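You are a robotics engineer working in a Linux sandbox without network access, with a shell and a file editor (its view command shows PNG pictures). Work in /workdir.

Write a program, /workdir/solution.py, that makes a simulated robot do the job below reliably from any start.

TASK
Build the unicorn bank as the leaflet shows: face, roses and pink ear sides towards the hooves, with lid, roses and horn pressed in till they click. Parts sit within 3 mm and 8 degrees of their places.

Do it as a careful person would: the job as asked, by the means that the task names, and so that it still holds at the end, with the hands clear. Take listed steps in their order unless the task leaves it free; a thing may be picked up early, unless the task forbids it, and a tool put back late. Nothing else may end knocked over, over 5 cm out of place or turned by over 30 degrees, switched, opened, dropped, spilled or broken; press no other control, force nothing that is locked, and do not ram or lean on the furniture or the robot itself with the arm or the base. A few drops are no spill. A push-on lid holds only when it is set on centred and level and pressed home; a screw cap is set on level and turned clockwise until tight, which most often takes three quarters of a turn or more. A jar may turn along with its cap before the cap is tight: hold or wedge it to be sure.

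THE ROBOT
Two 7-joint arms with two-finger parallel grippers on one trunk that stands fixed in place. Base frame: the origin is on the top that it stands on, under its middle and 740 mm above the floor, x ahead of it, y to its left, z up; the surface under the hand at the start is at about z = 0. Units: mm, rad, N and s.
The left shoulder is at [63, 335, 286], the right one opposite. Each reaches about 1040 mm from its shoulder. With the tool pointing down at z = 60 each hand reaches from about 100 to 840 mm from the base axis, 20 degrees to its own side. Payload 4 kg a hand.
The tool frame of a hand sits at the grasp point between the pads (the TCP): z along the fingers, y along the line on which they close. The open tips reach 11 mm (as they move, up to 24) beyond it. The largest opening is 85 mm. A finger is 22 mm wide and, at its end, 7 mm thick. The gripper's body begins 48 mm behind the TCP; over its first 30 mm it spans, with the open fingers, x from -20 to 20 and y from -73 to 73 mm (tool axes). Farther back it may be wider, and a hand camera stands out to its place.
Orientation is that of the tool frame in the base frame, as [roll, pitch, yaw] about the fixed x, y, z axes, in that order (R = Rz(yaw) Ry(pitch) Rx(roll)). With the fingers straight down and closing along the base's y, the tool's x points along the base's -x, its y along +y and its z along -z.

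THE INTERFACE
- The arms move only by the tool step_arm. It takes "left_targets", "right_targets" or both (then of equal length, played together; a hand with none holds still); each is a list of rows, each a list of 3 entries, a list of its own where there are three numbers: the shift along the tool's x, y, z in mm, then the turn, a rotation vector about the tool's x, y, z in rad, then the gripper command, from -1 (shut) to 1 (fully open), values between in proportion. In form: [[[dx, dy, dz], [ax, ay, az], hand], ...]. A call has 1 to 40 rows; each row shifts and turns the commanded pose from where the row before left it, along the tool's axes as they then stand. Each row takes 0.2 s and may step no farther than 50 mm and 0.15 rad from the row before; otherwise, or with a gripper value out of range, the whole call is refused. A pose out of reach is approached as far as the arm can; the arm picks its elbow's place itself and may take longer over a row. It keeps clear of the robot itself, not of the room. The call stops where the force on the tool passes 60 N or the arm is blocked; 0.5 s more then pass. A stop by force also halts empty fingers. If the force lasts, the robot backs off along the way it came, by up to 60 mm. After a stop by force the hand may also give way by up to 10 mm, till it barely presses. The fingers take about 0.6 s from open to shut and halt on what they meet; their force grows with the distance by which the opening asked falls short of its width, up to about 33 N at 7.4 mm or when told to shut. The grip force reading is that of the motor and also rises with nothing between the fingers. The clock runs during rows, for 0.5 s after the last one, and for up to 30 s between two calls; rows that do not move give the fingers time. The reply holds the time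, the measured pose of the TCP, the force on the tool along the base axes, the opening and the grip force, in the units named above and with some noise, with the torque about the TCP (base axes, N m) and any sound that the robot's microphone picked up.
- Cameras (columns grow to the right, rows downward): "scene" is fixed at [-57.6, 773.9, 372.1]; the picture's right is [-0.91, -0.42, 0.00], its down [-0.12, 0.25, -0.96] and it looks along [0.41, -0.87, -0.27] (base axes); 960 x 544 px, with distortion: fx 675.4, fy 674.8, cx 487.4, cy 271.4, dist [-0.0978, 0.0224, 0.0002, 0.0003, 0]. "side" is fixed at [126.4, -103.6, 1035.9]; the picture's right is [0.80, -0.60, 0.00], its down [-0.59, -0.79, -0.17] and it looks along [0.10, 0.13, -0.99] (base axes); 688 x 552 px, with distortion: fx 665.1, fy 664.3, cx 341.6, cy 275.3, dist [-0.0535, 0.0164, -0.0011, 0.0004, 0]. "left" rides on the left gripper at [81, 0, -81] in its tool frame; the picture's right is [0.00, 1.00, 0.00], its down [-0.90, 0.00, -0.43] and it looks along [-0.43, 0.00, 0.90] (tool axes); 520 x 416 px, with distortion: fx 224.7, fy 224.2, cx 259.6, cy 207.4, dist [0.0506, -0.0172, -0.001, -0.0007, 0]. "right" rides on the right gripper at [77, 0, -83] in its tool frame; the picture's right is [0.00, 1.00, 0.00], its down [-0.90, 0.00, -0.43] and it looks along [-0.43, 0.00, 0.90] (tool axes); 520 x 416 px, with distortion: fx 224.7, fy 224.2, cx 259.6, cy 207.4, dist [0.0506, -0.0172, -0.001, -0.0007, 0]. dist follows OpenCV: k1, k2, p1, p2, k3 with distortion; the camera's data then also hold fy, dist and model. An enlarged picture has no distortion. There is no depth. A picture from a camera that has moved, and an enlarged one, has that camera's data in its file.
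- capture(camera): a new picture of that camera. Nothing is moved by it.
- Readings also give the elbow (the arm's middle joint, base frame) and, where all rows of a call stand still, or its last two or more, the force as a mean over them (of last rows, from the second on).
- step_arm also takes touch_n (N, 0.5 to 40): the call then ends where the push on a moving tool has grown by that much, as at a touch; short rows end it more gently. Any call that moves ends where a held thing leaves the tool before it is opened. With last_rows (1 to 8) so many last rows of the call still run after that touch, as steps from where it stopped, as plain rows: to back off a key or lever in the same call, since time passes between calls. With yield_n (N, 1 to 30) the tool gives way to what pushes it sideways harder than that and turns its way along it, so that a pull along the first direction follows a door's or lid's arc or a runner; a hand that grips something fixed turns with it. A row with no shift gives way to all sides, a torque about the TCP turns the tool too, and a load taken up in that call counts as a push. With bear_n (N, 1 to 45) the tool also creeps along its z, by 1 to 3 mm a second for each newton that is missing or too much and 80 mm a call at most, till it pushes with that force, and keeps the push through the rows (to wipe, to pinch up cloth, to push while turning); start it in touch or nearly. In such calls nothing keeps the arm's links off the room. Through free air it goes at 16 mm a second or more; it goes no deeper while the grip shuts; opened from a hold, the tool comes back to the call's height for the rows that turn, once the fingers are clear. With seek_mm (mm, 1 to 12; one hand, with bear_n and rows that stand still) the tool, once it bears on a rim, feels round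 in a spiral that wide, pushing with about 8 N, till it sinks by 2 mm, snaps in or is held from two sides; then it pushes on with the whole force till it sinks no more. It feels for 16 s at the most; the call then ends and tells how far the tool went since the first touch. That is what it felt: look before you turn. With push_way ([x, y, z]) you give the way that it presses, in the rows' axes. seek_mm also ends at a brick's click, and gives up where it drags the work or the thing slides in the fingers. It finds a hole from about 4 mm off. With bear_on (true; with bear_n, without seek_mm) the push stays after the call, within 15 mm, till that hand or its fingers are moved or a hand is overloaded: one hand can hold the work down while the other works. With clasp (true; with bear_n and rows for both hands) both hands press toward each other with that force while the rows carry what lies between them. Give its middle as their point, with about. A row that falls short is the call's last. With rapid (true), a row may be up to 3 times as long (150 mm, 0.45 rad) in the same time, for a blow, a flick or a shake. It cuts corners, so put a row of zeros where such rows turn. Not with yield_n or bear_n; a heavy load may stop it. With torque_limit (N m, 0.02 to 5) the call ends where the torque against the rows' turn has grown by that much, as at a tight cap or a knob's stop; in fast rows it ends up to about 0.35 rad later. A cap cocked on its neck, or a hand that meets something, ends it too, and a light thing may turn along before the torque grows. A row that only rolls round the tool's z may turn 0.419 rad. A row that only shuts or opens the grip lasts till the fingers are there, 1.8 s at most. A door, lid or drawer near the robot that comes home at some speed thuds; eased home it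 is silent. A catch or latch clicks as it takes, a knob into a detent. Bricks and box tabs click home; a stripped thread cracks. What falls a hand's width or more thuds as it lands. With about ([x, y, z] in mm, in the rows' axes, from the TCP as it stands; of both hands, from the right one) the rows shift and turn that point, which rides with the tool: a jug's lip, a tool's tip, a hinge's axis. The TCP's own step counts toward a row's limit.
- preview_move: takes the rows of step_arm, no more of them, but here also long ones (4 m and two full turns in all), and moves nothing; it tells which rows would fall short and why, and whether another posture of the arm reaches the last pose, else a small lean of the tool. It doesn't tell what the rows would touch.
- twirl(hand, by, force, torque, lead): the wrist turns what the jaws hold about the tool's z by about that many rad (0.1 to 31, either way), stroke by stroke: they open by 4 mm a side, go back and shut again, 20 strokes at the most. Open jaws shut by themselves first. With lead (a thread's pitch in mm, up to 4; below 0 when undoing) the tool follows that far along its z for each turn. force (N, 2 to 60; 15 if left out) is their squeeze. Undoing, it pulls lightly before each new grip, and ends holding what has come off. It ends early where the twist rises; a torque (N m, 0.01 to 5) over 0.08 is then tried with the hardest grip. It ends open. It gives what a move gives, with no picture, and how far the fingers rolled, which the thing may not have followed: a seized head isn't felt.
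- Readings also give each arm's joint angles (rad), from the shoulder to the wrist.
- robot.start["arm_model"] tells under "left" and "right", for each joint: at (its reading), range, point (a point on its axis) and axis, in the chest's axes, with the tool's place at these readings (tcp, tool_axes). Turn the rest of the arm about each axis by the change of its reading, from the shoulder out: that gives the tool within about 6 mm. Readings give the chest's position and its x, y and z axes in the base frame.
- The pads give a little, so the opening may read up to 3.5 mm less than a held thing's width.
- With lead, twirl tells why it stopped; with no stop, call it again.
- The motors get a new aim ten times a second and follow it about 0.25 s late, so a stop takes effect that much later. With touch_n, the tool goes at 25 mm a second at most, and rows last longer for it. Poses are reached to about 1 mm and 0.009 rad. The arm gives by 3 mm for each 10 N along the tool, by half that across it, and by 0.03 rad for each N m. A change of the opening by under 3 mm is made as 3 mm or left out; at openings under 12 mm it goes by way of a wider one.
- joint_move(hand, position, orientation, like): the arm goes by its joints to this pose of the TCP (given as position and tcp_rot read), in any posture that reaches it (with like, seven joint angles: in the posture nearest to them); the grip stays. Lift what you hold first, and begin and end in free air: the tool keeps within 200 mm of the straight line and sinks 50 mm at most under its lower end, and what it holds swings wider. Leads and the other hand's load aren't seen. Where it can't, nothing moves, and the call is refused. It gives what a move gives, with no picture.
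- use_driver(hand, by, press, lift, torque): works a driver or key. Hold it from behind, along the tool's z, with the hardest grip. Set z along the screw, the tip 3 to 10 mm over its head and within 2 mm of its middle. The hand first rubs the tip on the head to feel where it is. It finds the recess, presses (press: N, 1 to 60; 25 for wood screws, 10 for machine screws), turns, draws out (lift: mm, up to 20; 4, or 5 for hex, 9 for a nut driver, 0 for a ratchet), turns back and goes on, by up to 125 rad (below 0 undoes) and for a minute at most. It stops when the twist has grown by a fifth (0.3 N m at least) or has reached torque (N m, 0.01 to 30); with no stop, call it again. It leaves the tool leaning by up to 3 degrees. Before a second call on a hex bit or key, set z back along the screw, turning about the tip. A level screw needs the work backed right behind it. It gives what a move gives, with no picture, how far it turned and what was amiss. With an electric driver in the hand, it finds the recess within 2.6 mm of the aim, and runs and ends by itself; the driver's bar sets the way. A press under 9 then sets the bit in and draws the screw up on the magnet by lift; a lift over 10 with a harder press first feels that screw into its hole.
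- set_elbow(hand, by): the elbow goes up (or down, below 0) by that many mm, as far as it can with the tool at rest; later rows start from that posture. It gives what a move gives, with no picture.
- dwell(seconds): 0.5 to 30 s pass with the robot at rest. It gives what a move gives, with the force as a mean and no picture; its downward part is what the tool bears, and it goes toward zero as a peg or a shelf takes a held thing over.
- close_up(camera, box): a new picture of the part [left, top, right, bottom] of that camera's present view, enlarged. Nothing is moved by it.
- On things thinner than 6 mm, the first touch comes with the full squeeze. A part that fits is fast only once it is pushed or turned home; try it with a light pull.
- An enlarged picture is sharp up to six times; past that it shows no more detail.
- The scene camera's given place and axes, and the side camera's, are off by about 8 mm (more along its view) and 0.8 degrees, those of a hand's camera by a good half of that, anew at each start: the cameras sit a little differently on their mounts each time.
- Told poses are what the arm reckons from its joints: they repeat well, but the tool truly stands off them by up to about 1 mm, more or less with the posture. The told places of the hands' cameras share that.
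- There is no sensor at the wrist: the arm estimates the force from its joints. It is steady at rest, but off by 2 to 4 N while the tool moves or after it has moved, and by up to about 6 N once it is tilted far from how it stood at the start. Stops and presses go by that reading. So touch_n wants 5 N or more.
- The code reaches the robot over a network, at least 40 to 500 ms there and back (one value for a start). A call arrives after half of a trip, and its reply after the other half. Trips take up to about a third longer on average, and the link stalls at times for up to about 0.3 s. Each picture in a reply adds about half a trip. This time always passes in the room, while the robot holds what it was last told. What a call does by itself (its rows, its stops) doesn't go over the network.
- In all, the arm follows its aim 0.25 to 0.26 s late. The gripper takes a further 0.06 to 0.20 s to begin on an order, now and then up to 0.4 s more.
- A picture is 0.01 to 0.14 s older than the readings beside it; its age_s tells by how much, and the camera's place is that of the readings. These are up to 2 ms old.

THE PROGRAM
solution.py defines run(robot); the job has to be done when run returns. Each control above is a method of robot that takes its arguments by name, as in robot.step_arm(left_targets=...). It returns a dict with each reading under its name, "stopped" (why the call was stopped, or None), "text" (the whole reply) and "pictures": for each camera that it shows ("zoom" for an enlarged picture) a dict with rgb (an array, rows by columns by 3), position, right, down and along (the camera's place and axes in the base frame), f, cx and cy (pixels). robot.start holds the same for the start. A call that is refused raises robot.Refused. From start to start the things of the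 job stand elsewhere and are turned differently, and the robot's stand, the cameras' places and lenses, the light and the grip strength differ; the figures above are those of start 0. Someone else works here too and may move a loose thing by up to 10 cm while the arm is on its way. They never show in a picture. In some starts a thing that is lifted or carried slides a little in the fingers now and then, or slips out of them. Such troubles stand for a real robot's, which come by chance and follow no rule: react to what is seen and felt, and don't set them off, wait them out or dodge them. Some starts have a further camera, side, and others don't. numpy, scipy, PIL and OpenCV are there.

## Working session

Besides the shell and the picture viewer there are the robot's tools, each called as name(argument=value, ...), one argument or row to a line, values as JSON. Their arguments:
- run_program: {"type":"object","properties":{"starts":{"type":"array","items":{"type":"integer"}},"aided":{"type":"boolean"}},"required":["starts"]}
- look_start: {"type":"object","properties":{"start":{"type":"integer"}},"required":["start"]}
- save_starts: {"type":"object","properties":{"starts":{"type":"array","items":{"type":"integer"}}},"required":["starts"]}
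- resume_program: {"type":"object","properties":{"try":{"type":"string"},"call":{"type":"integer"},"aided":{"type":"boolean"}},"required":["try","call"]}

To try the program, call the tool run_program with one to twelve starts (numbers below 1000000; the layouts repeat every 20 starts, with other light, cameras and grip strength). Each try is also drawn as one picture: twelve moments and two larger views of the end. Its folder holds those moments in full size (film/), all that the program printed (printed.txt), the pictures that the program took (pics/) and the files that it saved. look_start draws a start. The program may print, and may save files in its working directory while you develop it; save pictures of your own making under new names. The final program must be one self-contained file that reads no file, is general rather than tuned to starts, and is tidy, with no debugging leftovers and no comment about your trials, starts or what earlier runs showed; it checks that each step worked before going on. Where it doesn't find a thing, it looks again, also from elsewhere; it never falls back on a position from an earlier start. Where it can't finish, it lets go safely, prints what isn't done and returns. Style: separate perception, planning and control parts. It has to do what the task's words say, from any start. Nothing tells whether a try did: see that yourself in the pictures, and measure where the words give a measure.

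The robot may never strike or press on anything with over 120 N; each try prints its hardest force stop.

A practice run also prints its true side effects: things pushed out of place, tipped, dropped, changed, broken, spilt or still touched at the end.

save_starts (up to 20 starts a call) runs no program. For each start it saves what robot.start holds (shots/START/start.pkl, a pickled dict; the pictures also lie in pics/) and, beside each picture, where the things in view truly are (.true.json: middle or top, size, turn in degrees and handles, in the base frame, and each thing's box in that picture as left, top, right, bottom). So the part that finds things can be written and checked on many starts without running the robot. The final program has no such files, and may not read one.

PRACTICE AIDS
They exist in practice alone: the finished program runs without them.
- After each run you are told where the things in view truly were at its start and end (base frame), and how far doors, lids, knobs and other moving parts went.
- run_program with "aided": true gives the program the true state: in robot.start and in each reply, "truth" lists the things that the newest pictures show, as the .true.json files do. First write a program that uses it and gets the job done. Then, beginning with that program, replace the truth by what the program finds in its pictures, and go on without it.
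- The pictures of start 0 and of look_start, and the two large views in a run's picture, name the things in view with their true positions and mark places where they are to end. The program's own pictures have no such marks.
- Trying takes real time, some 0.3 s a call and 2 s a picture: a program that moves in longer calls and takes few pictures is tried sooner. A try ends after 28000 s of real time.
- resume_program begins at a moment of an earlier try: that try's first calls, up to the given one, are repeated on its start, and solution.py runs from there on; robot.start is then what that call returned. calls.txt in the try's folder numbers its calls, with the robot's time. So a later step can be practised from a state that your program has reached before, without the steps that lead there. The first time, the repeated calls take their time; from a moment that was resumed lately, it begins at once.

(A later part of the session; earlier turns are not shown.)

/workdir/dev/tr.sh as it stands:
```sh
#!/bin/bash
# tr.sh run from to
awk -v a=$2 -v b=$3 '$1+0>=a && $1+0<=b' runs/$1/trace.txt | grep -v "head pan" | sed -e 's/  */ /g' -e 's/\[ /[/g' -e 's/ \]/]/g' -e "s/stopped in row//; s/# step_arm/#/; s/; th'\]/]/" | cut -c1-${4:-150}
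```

```bash
cd /workdir && cat src/h_job.py
```

```text
# ======================================================================================
# The job: keeping track of the things
# ======================================================================================

SMALL_PARTS = ["pink", "blue", "yellow", *EAR_SLOTS, "horn"]
PARTS = ["sleeve", "lid", *SMALL_PARTS]

# Where the hands survey the table from: (side, x, y, yaw in degrees).  Three stations
# cover it; the others look behind things.
STATIONS = [("right", 310, -250, 0), ("left", 310, 80, 0), ("left", 310, 300, 0),
            ("right", 360, -60, 60), ("right", 380, -380, -40), ("left", 360, 200, -70),
            ("left", 240, -20, 180), ("right", 240, -250, 180), ("left", 330, 480, 30)]
STATION_HEIGHT, PARKING = 380, {"left": (250, 560, 400), "right": (300, -440, 400)}


class Scout:
    """Takes the hand cameras to the things, and keeps the room up to date."""

    def __init__(self, rig, room):
        self.rig, self.room = rig, room
        self.parked = set()
        self.fallen = set()             # the ears that may have left their stands
        self.misled = []                # (name, place) where a thing was sought in vain

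    def park(self, hand):
        for _ in range(12):
            if hand in self.parked:
                return
            try:
                hand.travel(self.room, upright_tools(PARKING[hand.side], range(0, 360, 30)))
                self.parked.add(hand)
            except OutOfReach:
                hand.retrace(self.room)
        raise OutOfReach(f"the {hand.side} hand can't get out of the way")

    def engage(self, hand):
        """Make room for this hand."""
        self.park(hand.other)
        self.parked.discard(hand)

    def loose(self):
        held = [hand.held for hand in self.rig.hands]
        return [name for name in PARTS if name not in self.room.built + held]

    def past_things(self, view, name):
        """The view with all but the boards and the named part taken to block it."""
        unseen = [name, "board", "rack", *(hand.held for hand in self.rig.hands)]
        margin = 3 if view.camera.calibrated else 8
        return view.past(map(boxes_of, self.room.things(unseen)), margin)

    def letdowns(self, name, place):
        """How often a thing was sought in vain at about that place."""
        return sum(norm((place - spot)[:2]) < 20 for other, spot in self.misled if other == name)

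    # ---- the whole table ----

    def survey(self, wanted):
        """Look over the table until the cup, the boards and the wanted parts are found."""
        views, missing = [], {"cup", *wanted}
        for name in self.fallen & set(wanted):
            self.room.poses.pop(name, None)
        for count, (side, x, y, yaw) in enumerate(STATIONS, 1):
            hand = self.rig.hands[side == "right"]
            turned = np.arange(-30, 31, 10)
            try:
                self.engage(hand)
                hand.travel(self.room, upright_tools((x, y, STATION_HEIGHT), yaw + turned),
                            np.abs(turned) / 30)
            except OutOfReach:
                continue
            width, height = hand.camera.size
            views += [hand.picture([int(left * width), 0, int((left + 0.6) * width),
                                    int(0.6 * height)]) for left in (0, 0.4)]
            for name in self.fallen & set(wanted) - set(self.room.poses):
                self.seek_ear(hand, name, views[-2:], 0.75 if count <= 3 else 0.55)
            if count >= 3:
                missing = {"cup", *wanted} - self.read(views)
                missing |= {"rack", "leaflet"} - set(self.room.poses)
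                if count == 3 and "cup" not in missing and "lid" in self.room.built:
                    missing -= {name for name in missing if is_turned(name) and self.on_lid(name)}
                if not missing:
                    return
        self.fallen -= missing
        raise Trouble(f"not found on the table: {', '.join(sorted(missing))}")

    def on_lid(self, name):
        """Whether a rose or the horn has fallen on the lid."""
        hand = self.rig.hands[int(self.room.poses["lid"][1, 3] < -30)]
        self.room.poses[name] = raised(self.room.poses["lid"], 10 - EXTENTS[kind_of(name)][0])
        with contextlib.suppress(Trouble):
            self.engage(hand)
            self.glance(hand, name, 40)
            if distance(self.room.poses[name], self.room.poses["lid"]) < LID_RADIUS + 15:
                return True
        del self.room.poses[name]
        return False

    def seek_ear(self, hand, name, views, least):
        """Enlarge the white patches in some views of this hand until one is a fallen ear."""
        tried = []
        for blob in [blob for view in views for blob in ear_blobs(self.past_things(view, name))]:
            if len(tried) < 8 and all(norm(blob.place - place) > 15 for place in tried):
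                tried.append(blob.place)
                fit = find_fallen_ear(self.past_things(hand.look_at(blob.place, 45), name))
                if fit.support > least + 0.1 * self.letdowns(name, middle_of(name, fit.pose)):
                    self.accept(name, fit, least)
                    return

    def read(self, views):
        """Take into the room what some views of the table show, and return the names."""
        room, loose = self.room, self.loose()
        found = {**find_boards(views), "leaflet": find_leaflet(views)}
        found = {name: pose for name, pose in found.items() if pose is not None}
        model = sleeved_outline if "sleeve" in room.built else foot_outline
        cup = best_fit(find_cup(view, model) for view in views)
        if cup.support > 0.4:
            room.move_bank("cup", raised(cup.pose, -cup.pose[2, 3]))
            found["cup"] = room.poses["cup"]
        fits = {}
        if "sleeve" in loose:
            fits["sleeve"] = best_fit(find_sleeve(view, found.get("cup")) for view in views)
        if "lid" in loose:
            fits["lid"] = best_fit(find_lid(view, frame(place=20 * Z)) for view in views)
        found.update({name: fit.pose for name, fit in fits.items() if fit.support > 0.4})
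        if "rack" in found:
            room.poses["rack"] = found["rack"]
            found.update({name: room.stand(name) for name in EAR_STANDS
                          if name in loose and name not in self.fallen})
        found.update({name: room.poses[name] for name in self.fallen & set(room.poses)})
        for name in set(loose) - set(found):
            room.poses.pop(name, None)
        room.poses.update(found)
        for name in ("horn", *ROSE_HOLES):
            pose = self.spot(views, name) if name in loose else None
            if pose is not None:
                room.poses[name] = found[name] = pose
        return set(found)

    def spot(self, views, name):
        """A rough pose for a rose or the horn where most views have a patch of it, or None."""
        sights = [(view, blob) for view in views
                  for blob in peg_blobs(self.past_things(view, name), name, 0)]
        if not sights:
            return None
        places = np.array([blob.place for _, blob in sights])
        votes = (norm(places[:, None] - places) < 25).sum(1)
        doubts = [norm(view.eye - blob.place) / 1000 + 10 * self.letdowns(name, blob.place)
                  for view, blob in sights]
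        view, blob = sights[np.argmax(votes - doubts)]
        axis = long_axis(view, blob)[1] if name == "horn" else Z
        return axis_frame(blob.place - EXTENTS[kind_of(name)][0] * axis, axis)

    # ---- one thing at a time ----

    def look(self, hand, name, span, rate, margin=0):
        """A picture of a thing from the side that rate(tools, directions) finds cheapest."""
        point = middle_of(name, self.room.poses[name])
        others = self.room.built if name in self.room.built else [name]
        tools, lines, costs = viewpoints(hand.camera, point, span, self.room.solids(others))
        hand.travel(self.room, tools, costs + rate(tools, lines))
        return hand.look_at(point, EXTENTS[kind_of(name)][1] + margin)

    def accept(self, name, fit, least):
        if fit.support < least:
            self.misled.append((name, middle_of(name, self.room.poses[name])))
            raise Lost(f"the {title(name)} is not where it was seen")
        if name in self.room.built:
            self.room.move_bank(name, fit.pose)
        else:
            self.room.poses[name] = fit.pose

    def calibrate(self, hand):
        """Find how a hand's camera sits on its mount, by looking at the lid from all round."""
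        if hand.camera.calibrated:
            return
        sightings = []

        def rate(tools, lines):
            used = [view.tool for view, _ in sightings]
            return (8 * np.maximum(0, angle_between(lines, Z) - 35 * DEG)
                    + 3 * crowding(tools[:, :3, 2], [tool[:3, 2] for tool in used], 45 * DEG)
                    + 2 * crowding(tools[:, :3, 1], [tool[:3, 1] for tool in used], 60 * DEG))

        for span in (210, 165, 210, 165, 190):
            view = self.look(hand, "lid", span, rate, 8)
            fit = find_lid(view, self.room.poses["lid"])
            self.accept("lid", fit, 0.5)
            sightings.append((view, fit.pose))
        lid = calibrate(hand.camera, sightings, LID_SEAT if "lid" in self.room.built else None)
        if lid is None:
            raise Trouble("the pictures of the lid do not agree")
        self.accept("lid", Fit(lid, 1), 0)

    def locate(self, hand, name):
        """Measure a loose part's pose from close by."""
        if name not in self.room.poses:
            raise Lost(f"the {title(name)} has not been seen")
        if name == "sleeve":
            self.locate_sleeve(hand)
        elif name == "lid":
            view = self.look(hand, name, 180, lambda _, lines: 3 * angle_between(lines, Z), 10)
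            self.accept(name, find_lid(view, self.room.poses[name]), 0.5)
        elif name in EAR_SLOTS:
            self.locate_ear(hand, name)
        else:
            self.look_again(hand, name, self.glance(hand, name))

    def locate_sleeve(self, hand):
        """Go round the sleeve until it is clear where its face is."""
        views, lead = [], None

        def rate(_, lines):
            pose, level = self.room.poses["sleeve"], lines * [1, 1, 0]
            earlier = [(view.eye - pose[:3, 3]) * [1, 1, 0] for view in views]
            side = 3 * angle_between(level, -pose[:3, 1]) + 3 * crowding(level, earlier, 30 * DEG) \
                if lead is not None else 3 * crowding(level, earlier, 110 * DEG)
            return side + 6 * np.abs(angle_between(lines, Z) - 42 * DEG)

        for _ in range(6):
            views.append(self.look(hand, "sleeve", 240, rate, 15))
            guess = self.room.poses["sleeve"]
            fit = best_fit(
                fit_outline(rim_outline, shifted(guess, shift), views[-1:], (5, 3, 2, 1, 0.6))
                for shift in [np.zeros(3), *circle(5, count=5)])
            self.accept("sleeve", fit, 0.45)
            fit = fit_outline(sleeve_outline, fit.pose, views)
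            if len(views) > 1 and distance(fit.pose, guess) > 3:
                raise Trouble("the sleeve has moved")
            self.room.poses["sleeve"], lead = find_face(views, fit.pose)
            if lead and lead > CLEAR_LEAD:
                return
        raise Trouble("the sleeve's face does not show")

    def locate_ear(self, hand, name):
        """Look at an ear from its pink side if it should stand in a slot, else from above first."""
        room = self.room

        def from_front(_, lines):
            return 5 * angle_between(lines, ear_front(room.poses[name]))

        if name in self.fallen and distance(room.poses[name], room.stand(name)) < 8:
            self.fallen.remove(name)    # it may have slipped back in
            room.poses[name] = room.stand(name)
        if name not in self.fallen:
            view = self.look(hand, name, 190, from_front, 14)
            fit = find_standing_ear(view, room.poses[name])
            if fit.support > 0.5:
                self.accept(name, fit, 0.5)
                return self.look_again(hand, name, view)
            self.fallen.add(name)
        first = self.look(hand, name, 190, lambda _, lines: 8 * angle_between(lines, Z), 14)
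        self.accept(name, find_fallen_ear(self.past_things(first, name)), 0.5)
        for floor in (0, BOARD_TOP) if abs(room.poses[name][2, 1]) > 0.9 else ():
            flat = fit_outline(model_of(name, True), laid_flat(first, room.poses[name], floor),
                               [first], freedom=STANDING)
            if flat.support > 0.55 and lies_free(flat.pose, floor, room.solids([name])):
                return self.accept(name, flat, 0)
        before = first.eye - room.poses[name][:3, 3]
        second = self.look(hand, name, 180, lambda tools, lines: 0.4 * from_front(tools, lines)
                           + 6 * crowding(lines, [before], 50 * DEG), 18)
        self.accept(name, refit_fallen_ear([first, second], room.poses[name]), 0.42)

    def glance(self, hand, name, margin=20):
        """Find a rose or the horn in one picture from close by, and return that view."""
        floor = LID_SEAT * (self.room.poses[name][2, 3] > LID_SEAT - 20)
        view = self.look(hand, name, 190, lambda _, lines: 3 * angle_between(lines, Z), margin)
        patches = peg_blobs(self.past_things(view, name), name, floor)
        patches += peg_blobs(view, name, floor) if floor else []    # it may lie across others
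        self.accept(name, best_fit(fit_peg_part(view, name, blob) for blob in patches), 0.35)
        return view

    def look_again(self, hand, name, first):
        """Refine a small part's pose with a second picture, from another side."""
        pose = self.room.poses[name]
        before = first.eye - pose[:3, 3]

        def rate(_, lines):
            oblique = np.abs(lines @ pose[:3, 2]) if is_turned(name) else -lines @ ear_front(pose)
            return 2 * oblique + 6 * crowding(lines, [before], 50 * DEG)

        views = [first, self.look(hand, name, 170, rate, 4)]
        guesses = [shifted(pose, unit(before) * depth) for depth in (0, -2, 2, -4, 4, -7, 7)]
        self.accept(name, best_fit(fit_outline(model_of(name, False), guess, views)
                                   for guess in guesses), 0.4)

    def confirm(self, hand, name):
        """From just above a part, see that it is still there."""
        pose = self.room.poses[name]
        view = hand.look_at(middle_of(name, pose), EXTENTS[kind_of(name)][1])
        fit = fit_outline(model_of(name, name in self.fallen), pose, [view], (2, 1.2, 0.8, 0.6),
                          SLIDING)
        if fit.support < 0.3 or distance(fit.pose, pose) > 3:
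            raise Trouble(f"the {title(name)} has moved")
        if name not in EAR_SLOTS:       # an ear may show only its edge from here
            self.room.poses[name] = fit.pose

    def measure_grip(self, hand):
< truncated lines 298-340 >
...XTENTS[name][1])
        hand.move(hover)
        self.track_bank(view, peeking=True)

    def view_bank(self, hand, side=0):
        """Track the bank from above the hooves, to one side if asked, and return the view."""
        name = "lid" if "lid" in self.room.built else "cup"
        front = self.room.poses["cup"][:3, :3] @ unit([0.5 * side, -0.65, 1])
        return self.look(hand, name, 200 if name == "lid" else 260,
                         lambda _, lines: 6 * angle_between(lines, front), 8)


def title(name):
    return f"{name} rose" if name in ROSE_HOLES else name


# ======================================================================================
# The job: building
# ======================================================================================

ATTEMPTS, START_LINE = 10, 345.0
CLICKING = ["lid", *ROSE_HOLES, "horn"]
GAP, PECKS = 2.5, 9                     # a seat is tried from so high, and so many times at most
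PRESSES = (18, 8)                       # the steps (N) by which a push grows until a part clicks


class Builder:
    """Fetches each part, sets it in, checks it and presses it home."""

    def __init__(self, robot):
        self.rig, self.room = Rig(robot), Room()
        self.scout = Scout(self.rig, self.room)
        self.clicked = set()
        self.done = set()
        self.passed_on = set()          # (name, planner) for what one hand left to the other
        self.rests = {name: [] for name in PARTS}       # where each was to be laid down

    def build(self):
        for hand in self.rig.hands:     # out from under whatever stands ahead
            hand.shift(min(0, START_LINE - hand.pose[0, 3]) * X)
        self.scout.survey(["sleeve", "lid"])
        for name in ("sleeve", "lid"):
            if not self.persist(name):
                return
        for hand in self.rig.hands:
            with contextlib.suppress(Trouble):
                self.prepare(hand)
        self.scout.survey([])
        for _ in range(2):
            for name in SMALL_PARTS:
                if name not in self.done and not self.persist(name):
                    self.empty_hands()
            with contextlib.suppress(Trouble):
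                self.check(self.nearer_hand("cup"), self.room.filled())
            if self.done == set(PARTS):
                break

    def prepare(self, hand):
        self.scout.engage(hand)
        self.scout.calibrate(hand)

    def nearer_hand(self, name):
        pose = self.room.poses.get(name, np.eye(4))
        return self.rig.hands[int(pose[1, 3] < -30)]

    def holder(self):
        return next((hand for hand in self.rig.hands if hand.held), None)

    def persist(self, name):
        """Work on one part until it is done, recovering from what goes wrong."""
        trouble, switched = None, False
        for _ in range(ATTEMPTS):
            try:
                self.recover(name, trouble)
                nearer = self.nearer_hand(name)
                self.advance(self.holder() or (nearer.other if switched else nearer), name)
                self.done.add(name)
                return True
            except FAULTS as error:
                print(f"{title(name)}: {error}")
                trouble = error
                switched ^= isinstance(trouble, OutOfReach) and not self.holder()
                self.withdraw()
        return False

    def recover(self, name, trouble):
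        """Look afresh for what is lost, or lay down what can't be set in as it is held."""
        if isinstance(trouble, Lost):
            self.scout.survey([name] if name in self.scout.loose() else [])
            if self.holder():
                self.scout.engage(self.holder())
        elif isinstance(trouble, (BadGrip, OutOfReach)) and self.holder():
            self.lay_down(self.holder())

    def advance(self, hand, name):
        """Do what is still to be done for one part."""
        self.prepare(hand)
        if name not in self.room.built:
            if hand.held is None:
                self.fetch(hand, name)
            self.set_in(hand, name)
        self.check(hand, [name])
        if name in CLICKING and name not in self.clicked:
            self.press(hand, name)

    def withdraw(self):
        """Take the hands up from the work, and note what they have lost."""
        for hand in self.rig.hands:
            if hand.held and not hand.grips():
                self.room.poses.pop(hand.held, None)
                self.scout.fallen |= {hand.held} & set(EAR_SLOTS)
                hand.held = None
            with contextlib.suppress(Trouble):
                hand.leave()

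    def empty_hands(self):
        for _ in range(ATTEMPTS):
            if self.holder():
                with contextlib.suppress(*FAULTS):
                    self.scout.engage(self.holder())
                    self.lay_down(self.holder())
                self.withdraw()

    # ---- taking ----

    def fetch(self, hand, name):
        """Take a part so that it can be set in; it may have to be moved or laid afresh first."""
        room = self.room
        for _ in range(4):
            if name in room.poses and name in SMALL_PARTS:
                for other in set(self.scout.loose()) & set(room.poses) - {name}:
                    if distance(room.poses[other], room.poses[name]) < 85 and is_turned(other):
                        with contextlib.suppress(Trouble):
                            self.scout.glance(hand, other)
            self.scout.locate(hand, name)
            if grasps := self.choose(hand, name, building_grasps):
                return self.pick(hand, name, grasps)
            if grasps := self.choose(hand, name, shifting_grasps):
                self.pick(hand, name, grasps)
                self.lay_down(hand)
            elif name in SMALL_PARTS:
                self.slide(hand, name)
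            else:
                break
        raise OutOfReach(f"the {hand.side} hand has no grasp for it")

    def choose(self, hand, name, planner):
        """A planner's grasps for this hand, if any; if only the other has some, it takes over."""
        room = self.room
        grasps = planner(hand.arm, room, hand.obstacles(room, [name]), name)
        if not grasps and (name, planner) not in self.passed_on and planner(
                hand.other.arm, room, room.solids([name]) + column_of(hand.arm, 15), name):
            self.passed_on.add((name, planner))
            raise OutOfReach(f"it is left to the {hand.other.side} hand")
        return grasps

    def slide(self, hand, name):
        """Get a small part out of a corner: an ear is dragged, a rose or the horn is pushed."""
        room = self.room
        way, tools, costs = sliding_tools(hand.arm, hand.obstacles(room, [name]), name,
                                          room.poses[name])
        hand.set_opening(0)
        tool = hand.travel(room, tools, costs, HOVER, among=[name])
        if is_turned(name):
            hand.line_up(tool, 20, 1.0)
            hand.shift(-20 * Z, 2, touch_n=6)
            hand.shift(way, 2, touch_n=8)
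        else:
            self.scout.confirm(hand, name)
            hand.line_up(tool, 14, 1.0)
            hand.shift(-22 * Z, 1.3, touch_n=5)
            hand.shift(way, 2.5, bear_n=6, push_way=(-hand.aim[2, :3]).tolist())
            hand.aim = hand.pose
        room.poses[name] = shifted(room.poses[name], way)
        hand.leave()

    def pick(self, hand, name, grasps):
        room, span = self.room, grasps.span
        hand.set_opening(span.wide)
        tool = hand.travel(room, room.poses[name] @ grasps.poses, grasps.costs, HOVER, among=[name])
        grasp = inverse(room.poses[name]) @ tool
        self.scout.confirm(hand, name)
        tool = room.poses[name] @ grasp
        hand.line_up(tool, 10, 0.7)
        by_edges = name in EAR_SLOTS and span != SPANS["ear"]       # then down to what it lies on
        if (not hand.shift(-(14 if by_edges else 10) * Z, 1.3 if by_edges else 2, touch_n=6)
                and hand.pose[2, 3] > tool[2, 3] + 1.5):
            raise Trouble("the fingers met something beside it")
        if is_turned(name) or by_edges:
            hand.squeeze(span.tight)
        else:
            hand.set_opening(span.tight)
        hand.rest(2)
        widest = np.ptp(apply(inverse(grasp), surface_points(SHAPES[kind_of(name)]))[:, 1]) + 2.5
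        if not hand.grips() or hand.opening > min(widest, span.wide - 2):
            width = hand.opening
            hand.set_opening(span.wide)
            raise Trouble(f"the fingers shut to {width:.1f} mm")
        hand.held, hand.grip, hand.span = name, inverse(hand.pose) @ room.poses[name], span
        self.clicked.discard(name)
        hand.leave()
        if not hand.grips():
            raise Lost("it has left the fingers")

    # ---- putting ----

    def let_go(self, hand, opening):
        self.room.poses[hand.held] = hand.pose @ hand.grip
        hand.set_opening(opening)
        hand.held = None
        hand.rest(2)
        hand.leave()

    def lay_down(self, hand):
        """Lay the held part on bare table, the way it is best taken."""
        name, wide = hand.held, hand.span.wide
        tools, costs = resting_tools([hand.arm, hand.other.arm], self.room, name, hand.grip, wide,
                                     self.rests[name])
        self.rests[name].append((tools[costs.argmin()] @ hand.grip)[:3, 3])
        self.passed_on = {entry for entry in self.passed_on if name not in entry}
        tool = hand.travel(self.room, tools, costs, HOVER, wide)
        self.rests[name][-1] = (tool @ hand.grip)[:3, 3]
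        if hand.move(raised(tool, 20), 10, touch_n=8):
            hand.move(tool, 1.5, touch_n=5)
        if not hand.grips():
            raise Lost("it has left the fingers")
        self.scout.fallen |= {name} & set(EAR_SLOTS)
        self.let_go(hand, wide)

    def set_in(self, hand, name):
        """Lower the held part into the bank, and let it go once it is in."""
        room = self.room
        self.scout.measure_grip(hand)
        for _ in range(3):
            planned, (poses, costs) = hand.grip, seatings(room, name, 10)
            tool = hand.travel(room, poses @ inverse(planned), costs, lift_at_bank(name),
                               hand.span.loose)
            proud = (tool @ planned)[2, 3] - room.seat(name)[2, 3]
            self.scout.peek(hand)
            self.scout.measure_grip(hand)
            slide = difference(planned, hand.grip)
            if norm(slide[:3]) < 1.5 and norm(slide[3:]) < 4 * DEG:
                break
        seat = raised(room.seat(name), proud)
        if is_turned(name):
            seat = spun_like(seat, hand.pose @ hand.grip)
        tool, depth = seat @ inverse(hand.grip), ENTRIES[kind_of(name)][0] - proud
        if name in EAR_SLOTS:
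            tool = self.sound(hand, tool, depth)
        clicks = self.rig.clicks
        self.insert(hand, tool, depth)
        self.let_go(hand, hand.span.loose)
        room.poses[name] = room.seat(name)
        room.built.append(name)
        self.scout.fallen.discard(name)
        if self.rig.clicks > clicks:
            self.clicked.add(name)

    def sound(self, hand, tool, depth):
        """Correct a tool pose for how far the held ear sticks out, by touching the bare lid."""
        hand.line_up(shifted(tool, 5 * self.room.poses["lid"][:3, 1]), depth + 14, 1.0)
        if hand.shift(-20 * Z, 1.2, touch_n=5):
            raise BadGrip("it does not reach the lid")
        rise = hand.pose[2, 3] - tool[2, 3] - depth
        hand.shift(5 * Z, 3)
        return raised(tool, rise)

    def insert(self, hand, tool, depth):
        """Feel for the way down to a tool pose at which the held part is that deep in."""
        name, misses = hand.held, []
        shift = next_peck(tool, name, misses)
        hand.line_up(shifted(tool, shift), depth + GAP)
        above = shifted(hand.aim, -shift)
        while not self.peck(hand, tool, depth):
            misses.append(difference(tool, hand.pose)[:3])
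            if len(misses) == PECKS:
                raise BadGrip("it does not go in")
            above[2, 3] = max(above[2, 3], hand.pose[2, 3] + GAP - 0.5)
            hand.shift((above[2, 3] - hand.aim[2, 3]) * Z, 3)
            hand.move(shifted(above, next_peck(tool, name, misses)), 3)

    def peck(self, hand, tool, depth):
        """Lower the held part from just above its seat; tells whether it went in."""
        height, opening = hand.pose[2, 3] - tool[2, 3], hand.opening
        goal = raised(hand.aim, -height)
        entered = hand.shift((max(0, depth - 4.5) - height) * Z, 0.8, touch_n=5)
        if entered or hand.opening > opening + 0.3:     # a soft part spreads as its fit takes
            hand.move(goal, 3, touch_n=8)
        if not hand.grips():
            raise Lost("it has left the fingers")
        return depth - (hand.pose[2, 3] - tool[2, 3]) > max(2.5, depth / 4)

    def check(self, hand, names):
        """See that some parts sit where they belong; those that don't count as loose again."""
        room, doubtful = self.room, list(names)
        self.scout.engage(hand)
        hand.set_opening(MAX_OPENING)
        for side in (0, -1, 1):
            view = self.scout.view_bank(hand, side)
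            if "lid" not in names:
                self.scout.track_bank(view)
            for name in list(doubtful):
                pose = seen_in_seat(view, name, room.seat(name))
                if pose is not None:
                    room.poses[name] = levelled(pose)
                    doubtful.remove(name)
            if not doubtful:
                return
        room.built = [name for name in room.built if name not in doubtful]
        self.done -= set(doubtful)
        raise Trouble(f"not in its place: {', '.join(map(title, doubtful))}")

    def press(self, hand, name):
        """Press on a part with shut fingertips until it clicks."""
        hand.set_opening(0)
        tool = hand.travel(self.room, pressing_tools(self.room, name), 0, 40)
        clicks = self.rig.clicks
        hand.line_up(tool, 8, 1.0)
        goal = raised(hand.aim, -28)
        for force in PRESSES:
            if self.rig.clicks == clicks:
                hand.move(goal, 1.3, touch_n=force)
        hand.leave()
        if self.rig.clicks == clicks:
            raise Trouble("it did not click")
        self.clicked.add(name)

    def finish(self):
        """Lay down what is still held, take the hands clear and tell what is left to do."""
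        self.withdraw()
        self.empty_hands()
        for hand in self.rig.hands:
            with contextlib.suppress(Trouble):
                self.scout.park(hand)
        left = [title(name) for name in PARTS if name not in self.done]
        print(f"Not done: {', '.join(left)}." if left else "The unicorn bank is built.")


def run(robot):
    builder = Builder(robot)
    try:
        builder.build()
    except FAULTS as error:
        print(error)
    finally:
        builder.finish()
```

```bash
cd /workdir && dev/tr.sh 048_start119 385 440 190; cat runs/048_start119/printed.txt
```

```text
 385 fit horn [312.1 -207.8 14.] yaw 0.7 tilt 104.0 [0.96 -0.12 -0.24] 0.79 [-0.4 0.6 -0.2]
 387 fit horn [312.1 -207.8 12.6] yaw 5.9 tilt 101.6 [0.97 -0.12 -0.2] 0.59 [-0.7 0.6 0.3]
 387 building_grasps (35, 6.7, 30) 10.2s
 387 pick right horn [1602s]
 389 grasp [0.19 -0.04 19.18] point [0.84 -0.19 -0.5] cam [-0.49 0.11 -0.87] tilt 42
 390 confirm [0.09 0.32 0.]
 398 leave right open 15.1 15.7 tips 8.4 [0.8 3.6 -1.8]
 400 set_in right horn [1639s]
 401 held horn [5.66 0.12 0.69] [0.3 6. -0.6] op 13.6 sh 0.95 0.79
 406 fit lid [336.8 157.5 93.3] yaw -99.2 tilt 0.1 0.76 [0.2 -0.5 0.1]
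 407 held horn [0.05 0.05 -0.26] [-0.1 0.4 0.2] op 13.6 sh 0.93 0.74
 407 insert slant 66 true-est part [2.1 -0.1 -1.1] bank [0.2 -0.5 0.1]
 411 peck True depth 7.0 off [0.9 0.4 0.] open 12.8
 413 leave right open 24.1 0.0 tips 122.4 [2.1 1.3 0.]
 415 check right ['horn'] [1688s]
 418 fit lid [340.9 154. 88.9] yaw -96.1 tilt 0.0 0.17 [-3.9 3. 4.5]
 418 !! horn: the lid is not where it was seen
 418 survey [] [1699s]
 428 read 6 board [347 354 0]; cup [353 158 0] -99; leaflet [518 180 0]; rack [313 -48 0] -90
 428 advance left horn [1739s]
 428 check left ['horn'] [1739s]
 430 fit lid [352.9 156.7 93.3] yaw -98.4 tilt 0.0 0.89 [1.1 -0.7 0.1]
 430 seated horn None
 432 fit lid [352.9 156.7 93.1] yaw -98.5 tilt 0.0 0.92 [1.1 -0.7 0.3]
 432 seated horn None
 434 fit lid [352.9 156.8 93.3] yaw -98.5 tilt 0.0 0.87 [1.1 -0.8 0.1]
 434 seated horn None
 434 !! horn: not in its place: horn
 434 advance left horn [1775s]
 436 fit horn [354.5 157.7 99.1] yaw -1.8 tilt 56.3 [-0.83 0.06 0.55] 0.56 [1.7 -1.2 4.4]
 438 fit horn [353.8 157.7 101.5] yaw 12.1 tilt 50.9 [-0.77 0.05 0.63] 0.58 [1. -0.9 0.2]
 438 building_grasps (171, 5.3, 30) 24.8s
 438 pick left horn [1826s]
 440 grasp [-5.96 1.68 29.18] point [-0.83 0.23 -0.5] cam [0.48 -0.14 -0.87] tilt 9
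The unicorn bank is built.
```

```bash
cd /workdir && sed -n 296,345p src/h_job.py; cat dev/mv.py; cat dev/h1.py
```

```text
    def measure_grip(self, hand):
        """See how the held part sits in the fingers."""
        name = hand.held
        if not hand.grips():
            raise Lost(f"the {title(name)} has left the fingers")
        if hand.span == SPANS["ear"]:   # the pads hide it, and they hold it straight
            return
        kind = kind_of(name)
        view = hand.look_at(middle_of(name, hand.pose @ hand.grip), EXTENTS[kind][1] + 4, name)
        fit = fit_held(view, name, view.tool @ hand.grip, hand.opening)
        if fit.support < 0.47:
            raise BadGrip(f"the {title(name)} does not show in the fingers")
        hand.grip = inverse(view.tool) @ fit.pose

    # ---- the bank ----

    def track_bank(self, view, peeking=False):
        """Fit the bank as it stands so far; a peek tells neither its height nor the cup's turn."""
        room = self.room
        if "lid" in room.built:
            name, model, freedom = "lid", lid_model(room.filled()), LEVEL
        else:
            name, freedom = "cup", UNTURNED if peeking else STANDING
            model = sleeved_outline if "sleeve" in room.built else cup_outline
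        guess = room.poses[name]
        fit = fit_outline(model, guess, [view], (3, 2, 1, 0.6, 0.6), freedom)
        if fit.support < 0.7:
            fit = best_fit([fit] + [
                fit_outline(model, shifted(guess, shift), [view], (4, 3, 2, 1, 0.6, 0.6), freedom)
                for shift in circle(5, count=6)])
        pose = raised(fit.pose, guess[2, 3] - fit.pose[2, 3]) if peeking else fit.pose
        self.accept(name, Fit(pose, fit.support), 0.45)

    def peek(self, hand):
        """Track the bank from a hand that hovers above it, looking past what it holds."""
        room, hover = self.room, hand.aim
        name = "lid" if "lid" in room.built else "cup"
        marks = np.vstack([circle(49, count=16), circle(25, count=8)] if name == "lid" else
                          [circle(47, CUP_HEIGHT * Z, 16), *[HOOVES * 1.1 + 9 * Z] * 4])
        tools, costs = peeks(hand.camera, hover, apply(room.poses[name], marks), hand.blockers())
        costs += hand.router(room).aside_costs(hand.posture, tools)
        if np.isfinite(costs.min()) and not hand.move(tools[costs.argmin()]):
            raise Trouble(f"the {hand.side} hand was stopped above the bank")
        view = hand.look_at(middle_of(name, room.poses[name]), EXTENTS[name][1])
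        hand.move(hover)
        self.track_bank(view, peeking=True)

    def view_bank(self, hand, side=0):
        """Track the bank from above the hooves, to one side if asked, and return the view."""
import sys,pickle,numpy as np
# mv.py run [names]: when things changed their places (true state)
T=pickle.load(open(f'/workdir/runs/{sys.argv[1]}/truth.pkl','rb'))[0];last={}
for n,things in T:
    for t in things:
        if not any(k in t['name'] for k in sys.argv[2].split(',')): continue
        c=np.array(t['centre']);L=last.setdefault(t['name'],[])
        if not any(np.linalg.norm(c-x[0])<3 for x in L): print(n,t['name'],c.astype(int).tolist(),t['yaw'],end=' | ');L.append([c,n])
print()
import pickle,time,traceback,functools
np.set_printoptions(precision=2,suppress=True,linewidth=170)
def pp(T): return f'{T[:3,3].round(1)} yaw {np.degrees(yaw_of(T)):.1f} tilt {np.degrees(angle_between(T[:3,2],Z)):.1f}'
TRUTH=[];HELD=[];LOG=[];N=[0];B=[None];T0=time.time();OUT=open('trace.txt','w')
def say(*a): print(f'{N[0]:4d}',*a,file=OUT,flush=True)
_print=print
def print(*a,**k):
    if 'file' in k or str(a[0]).startswith(('Not done','The uni')) or '.py' in str(a[0]): _print(*a,**k)
    if 'file' not in k: say('!!',*a)
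_call=Rig.call
def call(self,control,**k):
    try: r=_call(self,control,**k)
    except Refusal as e: say('   refused',str(e)[:70]);raise
    N[0]+=1
    if r.get('truth') and r.get('pictures'): TRUTH.append((N[0],r['truth']['things'] if isinstance(r['truth'],dict) else r['truth']))
    extra=[l[:250] for l in r['text'].split('\n') if not l.startswith(('time','left_','right_','chest','stops so','left joints','right joints','truth','head pan'))]
    if control!='close_up' and extra: say('   #',control,[e.replace('the force on the tool changed by as much as was asked','TOUCH')[:(40 if 'as much as' in e else 250)] for e in extra])
    return r
Rig.call=call
_pic=Hand.picture
def pic(self,box,of=None):
    v=_pic(self,box,of);LOG.append((N[0],self.side,self.camera.mount,v.blockers,self.pose,self.opening,self.camera.calibrated));return v
Hand.picture=pic
ROUTE=[None];ROUTED=[]
_rt=routes_to
def routes_to(*a):
    ROUTE[0]=(a[0].arm.__dict__,[tuple(s) for s in a[0].solids],a[0].spheres,a[1:6],[tuple(s) for s in a[6]])
    return _rt(*a)
def state():
    b=B[0];return dict(n=N[0],strength=b.rig.strength,poses={k:v.copy() for k,v in b.room.poses.items()},built=list(b.room.built),clicked=set(b.clicked),done=set(b.done),fallen=set(b.scout.fallen),parked=[h.side for h in b.scout.parked],hands=[(h.camera.mount,h.camera.calibrated,h.aim,h.asked,h.held,h.grip,h.hover,h.posture,None if h.span is None else tuple(h.span)) for h in b.rig.hands])
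STATES=[]
def wrapm(cls,name,after=None,before=None):
    f=getattr(cls,name)
    @functools.wraps(f)
    def g(self,*a,**k):
        if before: before(self,*a,**k)
        try: r=f(self,*a,**k)
        except OutOfReach:
            if name=='travel' and len(ROUTED)<4: ROUTED.append(1);pickle.dump(ROUTE[0],open(f'route{N[0]}.pkl','wb'))
            raise
        if after: after(r,self,*a,**k)
        return r
    setattr(cls,name,g)
def mark(label): return lambda self,*a,**k:(STATES.append((label,state())),say(label,*[getattr(x,'side',x) for x in a if isinstance(x,(str,Hand,list))],f'[{time.time()-T0:.0f}s]'))
for m in('advance','slide','pick','lay_down','set_in','check','press'): wrapm(Builder,m,before=mark(m))
wrapm(Hand,'travel')
wrapm(Scout,'survey',before=mark('survey'))
wrapm(Scout,'read',after=lambda r,s,v:say('read',len(v),'; '.join(f'{k} {s.room.poses[k][:3,3].round().astype(int)}'+(f' {np.degrees(yaw_of(s.room.poses[k])):.0f}' if k in('cup','rack','lid') else '') for k in sorted(r))))
wrapm(Scout,'accept',before=lambda s,n,f,l:say(' fit',n,pp(f.pose),f.pose[:3,2] if is_turned(n) else '',round(f.support,2),terr(n,f.pose) if TRUTH else ''))
_cf=Scout.confirm
def cf(s,h,n):
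    p=s.room.poses[n];g=inverse(p)@raised(h.aim,-HOVER);say(' grasp',g[:3,3]+g[:3,2]*23,'point',g[:3,2],'cam',g[:3,0],'tilt',round(np.degrees(angle_between(h.aim[:3,2],-Z))))
    _cf(s,h,n);say(' confirm',difference(p,s.room.poses[n])[:3])
Scout.confirm=cf
_sq=squeezed;SH=[1]
def squeezed(p,w,s): SH[0]=s;return _sq(p,w,s)
_fh=fit_held
def fit_held(view,name,guess,op):
    HELD.append((N[0],name,guess));tool=view.tool;f=_fh(view,name,guess,op);d=difference(inverse(tool)@guess,inverse(tool)@f.pose);say(' held',name,d[:3],np.degrees(d[3:]).round(1),f'op {op} sh {SH[0]:.2f}',round(f.support,2));return f
_ss=seen_in_seat
def seen_in_seat(view,name,seat):
    p=_ss(view,name,seat);say(' seated',name,None if p is None else colour_share(view,name,seat) if is_turned(name) else (difference(seat,p)[:3],np.degrees(difference(seat,p)[3:])));return p
def ax(t): c=unit(t[:3,1]*[1,1,0]);return np.array([np.cross(c,Z),c,Z])
wrapm(Builder,'peck',after=lambda r,s,h,t,d:say(' peck',r,'depth',round(d,1),'off',(ax(t)@difference(t,h.pose)[:3]).round(1),'open',h.opening))
def tn(name): return {'rose':'peg rose','ear':'foam ear','lid':'maned','sleeve':'face sleeve','horn':'horn','cup':'bank cup'}[kind_of(name)]
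def terr(name,pose):
    if not TRUTH: return None
    c=apply(pose,{'rose':(0,0,2.5),'horn':(0,0,24.25),'ear':(0,0,13.75),'lid':(0,0,5.6),'sleeve':(0,0,-42.5),'cup':(0,-8,45)}[kind_of(name)])
    d=[np.array(t['centre'])-c for _,T in TRUTH[-2:] for t in T if tn(name) in t['name'] and 'rack' not in t['name'] and 'block' not in t['name']]
    return min(d,key=norm).round(1) if d else None
def ins(s,h,t,d):
    a,b=terr(h.held,h.pose@h.grip),terr('lid',s.room.poses['lid']) if 'lid' in s.room.built else terr('cup',s.room.poses['cup'])
    say(' insert slant',round(np.degrees(angle_between(t[:3,2],-Z))),*([] if a is None or b is None else ['true-est part',(ax(t)@a).round(1),'bank',(ax(t)@b).round(1)]))
wrapm(Builder,'insert',before=ins)
wrapm(Builder,'sound',after=lambda r,s,h,t,d:say(' sounded',round(r[2,3]-t[2,3],1)))
wrapm(Hand,'leave',before=lambda h:h.hover is not None and h.hover-h.aim[2,3]>3 and say(' leave',h.side,'open',h.opening,h.reading('finger_force'),'tips',round(h.pose[2,3]+h.pose[2,2]*fingertip(h.opening),1),h.force))
for fn in('building_grasps','shifting_grasps'):
    def mk(f,fn):
        def g(*a):
            t=time.time();r=f(*a);say(' ',fn,None if r is None else (len(r[1]),round(float(min(r[1])),1),r.span.wide),f'{time.time()-t:.1f}s');return r
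        return g
    globals()[fn]=mk(globals()[fn],fn)
_init=Builder.__init__
RESUME=None
def init(self,robot):
    if RESUME:
        run_dir,n=RESUME;s=int(run_dir.split('start')[1]);now=dict(robot.start)
        class R: start=pickle.load(open(f'/workdir/runs/{run_dir}/start.pkl','rb'))
        _init(self,R);self.rig.robot=robot;self.rig.readings.update(now);pickle.dump(R.start,open('start.pkl','wb'))
        st=[x for _,x in pickle.load(open(f'/workdir/runs/{run_dir}/states.pkl','rb')) if x['n']==n][0];N[0]=n
        self.room.poses,self.room.built,self.clicked,self.done,self.scout.fallen=st['poses'],st['built'],st['clicked'],st['done'],st['fallen']
        self.rig.strength=st.get('strength',17.7);self.scout.parked={h for h in self.rig.hands if h.side in st['parked']}
        for h,x in zip(self.rig.hands,st['hands']): h.camera.mount,h.camera.calibrated,h.aim,h.asked,h.held,h.grip,h.hover=x[:7];h.span=Span(*x[8]) if len(x)>8 and x[8] else SPANS[kind_of(h.held)] if h.held else None
    else:
        _init(self,robot);pickle.dump({k:v for k,v in robot.start.items()},open('start.pkl','wb'))
    B[0]=self
Builder.__init__=init
_run=run
def run(robot):
    try: _run(robot)
    except Exception: print(traceback.format_exc()[-500:])
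    finally:
        STATES.append(('end',state()));pickle.dump(LOG,open('log.pkl','wb'));pickle.dump((TRUTH,HELD),open('truth.pkl','wb'));pickle.dump(STATES,open('states.pkl','wb'));say('end',f'[{time.time()-T0:.0f}s]')
```

```bash
cd /workdir && dev/tr.sh 048_start119 440 520 190; python3 dev/mv.py 048_start119 "bank cup,horn"; echo; dev/tr.sh 048_start109 480 640 170;  python3 dev/mv.py 048_start109 "bank cup,horn"
```

```text
 440 grasp [-5.96 1.68 29.18] point [-0.83 0.23 -0.5] cam [0.48 -0.14 -0.87] tilt 9
 441 confirm [-0.18 -0.61 0.]
 448 leave left open 17.1 10.6 tips 115.0 [-0.3 0. 0.6]
 450 set_in left horn [1869s]
 451 held horn [-0.06 -0.29 0.17] [1. -0.2 -1.7] op 17.7 sh 0.93 0.71
 456 fit lid [354.3 156.8 93.3] yaw -98.6 tilt 0.0 0.87 [-0.3 -0.8 0.1]
 457 held horn [0.09 -0.03 -0.06] [-0. 0.3 0.1] op 17.7 sh 1.00 0.75
 457 insert slant 60 true-est part [-0.9 0.4 -0.3] bank [0.8 0.2 0.1]
 461 peck True depth 7.0 off [1.5 0.5 -0.6] open 17.7
 463 leave left open 23.5 0.1 tips 126.0 [1.5 1.5 -0.4]
 465 check left ['horn'] [1905s]
 469 fit lid [353.2 155.7 93.5] yaw -98.5 tilt 0.0 0.9 [0.8 0.3 -0.1]
 469 seated horn 0.9166666666666666
 469 press left horn [1917s]
 474 # ['heard: snap', ' 18 (left hand): TOUCH]
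 474 leave left open 0.0 27.4 tips 151.6 [0.6 0.5 3.7]
 476 check left ['pink', 'blue', 'yellow', 'left ear', 'right ear', 'horn'] [1935s]
 479 fit lid [352.6 156.3 93.3] yaw -98.5 tilt 0.0 0.93 [1.4 -0.3 0.1]
 479 seated pink 1.0
 479 seated blue 1.0
 479 seated yellow 1.0
 479 seated left ear (array([-0. , -0. , 0.4]), array([-0.05, -0.12, 0.06]))
 479 seated right ear (array([0.06, 0.4 , 0.52]), array([0.09, -0.08, -0.03]))
 479 seated horn 0.8333333333333334
 481 !! The unicorn bank is built.
 481 end [1945s]
5 bank cup [330, 158, 45] -100.0 | 5 peg horn [335, -210, 8] -7.0 | 401 peg horn [329, -210, 61] -47.0 | 405 peg horn [335, 158, 183] -172.0 | 418 bank cup [346, 158, 45] -98.0 | 418 peg horn [336, 158, 117] -168.0 | 451 peg horn [336, 158, 172] -166.0 | 455 peg horn [349, 198, 183] -113.0 | 457 peg horn [350, 158, 183] -113.0 | 469 peg horn [350, 156, 118] -113.0 | 

 480 fit horn [174.9 -67.7 14.2] yaw -21.8 tilt 101.5 [-0.87 -0.45 -0.2] 0.67 [1.3 0.6 -1.4]
 480 building_grasps None 17.7s
 480 building_grasps (63, 6.5, 30) 17.2s
 480 !! horn: it is left to the left hand
 480 advance left horn [1993s]
 485 fit horn [176.3 -67.6 10.5] yaw -9.1 tilt 101.2 [-0.87 -0.45 -0.19] 0.79 [-0.1 0.4 2.2]
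 487 fit horn [176.1 -67.6 13.] yaw -6.7 tilt 101.7 [-0.87 -0.45 -0.2] 0.71 [0. 0.5 -0.1]
 487 building_grasps (40, 7.1, 30) 23.6s
 487 pick left horn [2075s]
 488 !! horn: no clear way for the left hand
 488 advance right horn [2099s]
 494 fit horn [175.4 -68.4 12.1] yaw -1.3 tilt 101.3 [-0.87 -0.45 -0.2] 0.8 [0.8 1.3 0.7]
 496 fit horn [175.8 -68.2 13.4] yaw -2.5 tilt 101.3 [-0.87 -0.45 -0.2] 0.65 [0.3 1.1 -0.6]
 496 building_grasps None 22.0s
 496 shifting_grasps (696, 2.1, 30) 7.1s
 496 pick right horn [2151s]
 498 grasp [-2.78 -1.58 10.82] point [-0.75 -0.43 0.5] cam [-0.43 -0.25 -0.87] tilt 19
 499 confirm [-0.48 -0.31 0.]
 504 leave right open 20.4 10.8 tips 8.4 [5.6 0.1 0.8]
 506 lay_down right [2196s]
 509 # [' 10 (right hand): TOUCH; t']
 511 leave right open 29.6 0.1 tips 16.6 [4.6 -1.1 -0.6]
 515 fit horn [227.8 104.8 11.9] yaw 1.0 tilt 101.4 [-0.98 -0. -0.2] 0.85 [0. 1.3 0.9]
 517 fit horn [227.4 104.8 13.7] yaw 11.2 tilt 101.5 [-0.98 -0. -0.2] 0.67 [0.3 1.3 -0.8]
 517 building_grasps (60, 5.8, 30) 14.4s
 517 pick right horn [2316s]
 519 grasp [-3.11 0.6 19.12] point [-0.92 0.18 -0.34] cam [0.34 -0.06 -0.94] tilt 31
 520 confirm [-0.05 0.1 0.]
 525 leave right open 20.4 11.1 tips 6.4 [3.8 1.6 -0.1]
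 527 set_in right horn [2354s]
 528 held horn [-0.1 0.14 0.43] [0. 0.3 -0.1] op 20.4 sh 0.99 0.77
 533 fit lid [355.9 20.7 93.3] yaw -104.2 tilt 0.0 0.39 [8.1 -0.7 0.1]
 533 !! horn: the lid is not where it was seen
 533 survey [] [2381s]
 545 read 6 board [322 276 0]; cup [365 20 0] -90; leaflet [523 27 0]; rack [300 -169 0] -86
 546 advance right horn [2440s]
 546 set_in right horn [2440s]
 547 held horn [0.01 -0.11 0.01] [0. 0. -0.1] op 20.4 sh 1.00 0.75
 552 fit lid [362.7 19.5 94.3] yaw -102.4 tilt 0.0 0.41 [1.3 0.5 -0.9]
 552 !! horn: the lid is not where it was seen
 552 survey [] [2461s]
 563 read 6 board [322 277 0]; cup [364 20 0] -90; leaflet [520 18 0]; rack [299 -169 0] -86
 564 advance right horn [2513s]
 564 set_in right horn [2513s]
 565 held horn [1.57 0.14 -1.57] [-0.3 5.4 0.8] op 20.0 sh 0.95 0.75
 570 fit lid [362.6 19.7 94.3] yaw -89.9 tilt 0.0 0.77 [1.4 0.3 -0.9]
 571 held horn [1.78 0.1 0.52] [-0.1 -1.4 0.4] op 18.8 sh 0.92 0.66
 575 fit lid [362.8 19.6 94.3] yaw -75.7 tilt 0.0 0.62 [1.2 0.4 -0.9]
 576 held horn [0.48 0.03 0.91] [0. -1.8 0.1] op 18.8 sh 0.92 0.67
 576 insert slant 72 true-est part [3.4 0.2 0.3] bank [1.1 0.6 -0.9]
 582 peck True depth 7.0 off [1.2 0.3 -0.] open 18.4
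 584 leave right open 23.6 0.2 tips 120.6 [5.1 1.4 1.1]
 586 check right ['horn'] [2577s]
 590 fit lid [372.4 17.8 93.5] yaw -76.6 tilt 0.0 0.58 [0.6 1.2 -0.1]
 590 seated horn None
 592 fit lid [372.5 18. 90.5] yaw -76.6 tilt 0.0 0.49 [0.5 1. 2.9]
 592 seated horn None
 594 fit lid [370.7 16.8 93.8] yaw -76.6 tilt 0.0 0.55 [2.3 2.2 -0.4]
 594 seated horn None
 594 !! horn: not in its place: horn
 594 advance left horn [2603s]
 600 fit horn [373.2 19.5 100.6] yaw -0.2 tilt 58.6 [-0.8 0.29 0.52] 0.62 [0.3 -0.5 0.8]
 602 fit horn [373.2 19.7 102.1] yaw -2.5 tilt 58.8 [-0.8 0.29 0.52] 0.64 [0.3 -0.7 -0.7]
 602 building_grasps (47, 5.0, 30) 13.3s
 602 pick left horn [2638s]
 603 grasp [-4.48 1.4 27.18] point [-0.83 0.26 -0.5] cam [0.48 -0.15 -0.87] tilt 1
 604 confirm [0.02 -0.31 0.]
 613 leave left open 18.0 11.4 tips 111.9 [-0.8 1. 1.6]
 615 set_in left horn [2679s]
 616 held horn [-0.41 1. 0.03] [-0.6 -0.3 1.1] op 18.4 sh 0.95 0.7
 621 fit lid [373.6 19.2 93.8] yaw -76.5 tilt 0.0 0.78 [-0.6 -0.2 -0.4]
 622 held horn [0.63 0.08 -0.76] [-0.1 1.8 0.2] op 18.4 sh 0.99 0.76
 622 insert slant 61 true-est part [-0.2 0.1 -0.4] bank [-0.6 0.1 -0.4]
 625 # [' 10 (left hand): TOUCH]
 625 peck False depth 7.0 off [1.3 0.1 6.1] open 18.4
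 629 peck True depth 7.0 off [-0. -0.4 -0.9] open 18.4
 631 leave left open 24.4 0.1 tips 123.8 [-0.7 1.2 4.5]
 633 check left ['horn'] [2730s]
 636 fit lid [374.5 18.7 93.2] yaw -87.1 tilt 0.0 1.0 [-0.5 -0.7 0.2]
 636 seated horn 0.8541666666666666
 636 press left horn [2743s]
6 bank cup [356, 21, 45] -91.0 | 6 peg horn [155, -78, 8] -153.0 | 102 bank cup [359, 20, 45] -91.0 | 515 peg horn [204, 106, 8] 142.0 | 528 peg horn [204, 105, 63] 141.0 | 532 peg horn [358, 19, 184] 178.0 | 535 peg horn [315, -250, 362] -154.0 | 541 peg horn [303, -444, 381] 147.0 | 551 peg horn [363, 19, 183] 179.0 | 554 peg horn [313, -250, 359] -154.0 | 559 peg horn [301, -442, 379] 146.0 | 590 bank cup [365, 18, 45] -87.0 | 590 peg horn [354, 26, 114] -142.0 | 616 peg horn [353, 27, 169] -143.0 | 620 peg horn [366, -24, 184] 66.0 | 622 peg horn [366, 16, 184] 66.0 | 636 peg horn [370, 18, 118] 65.0 | 
```

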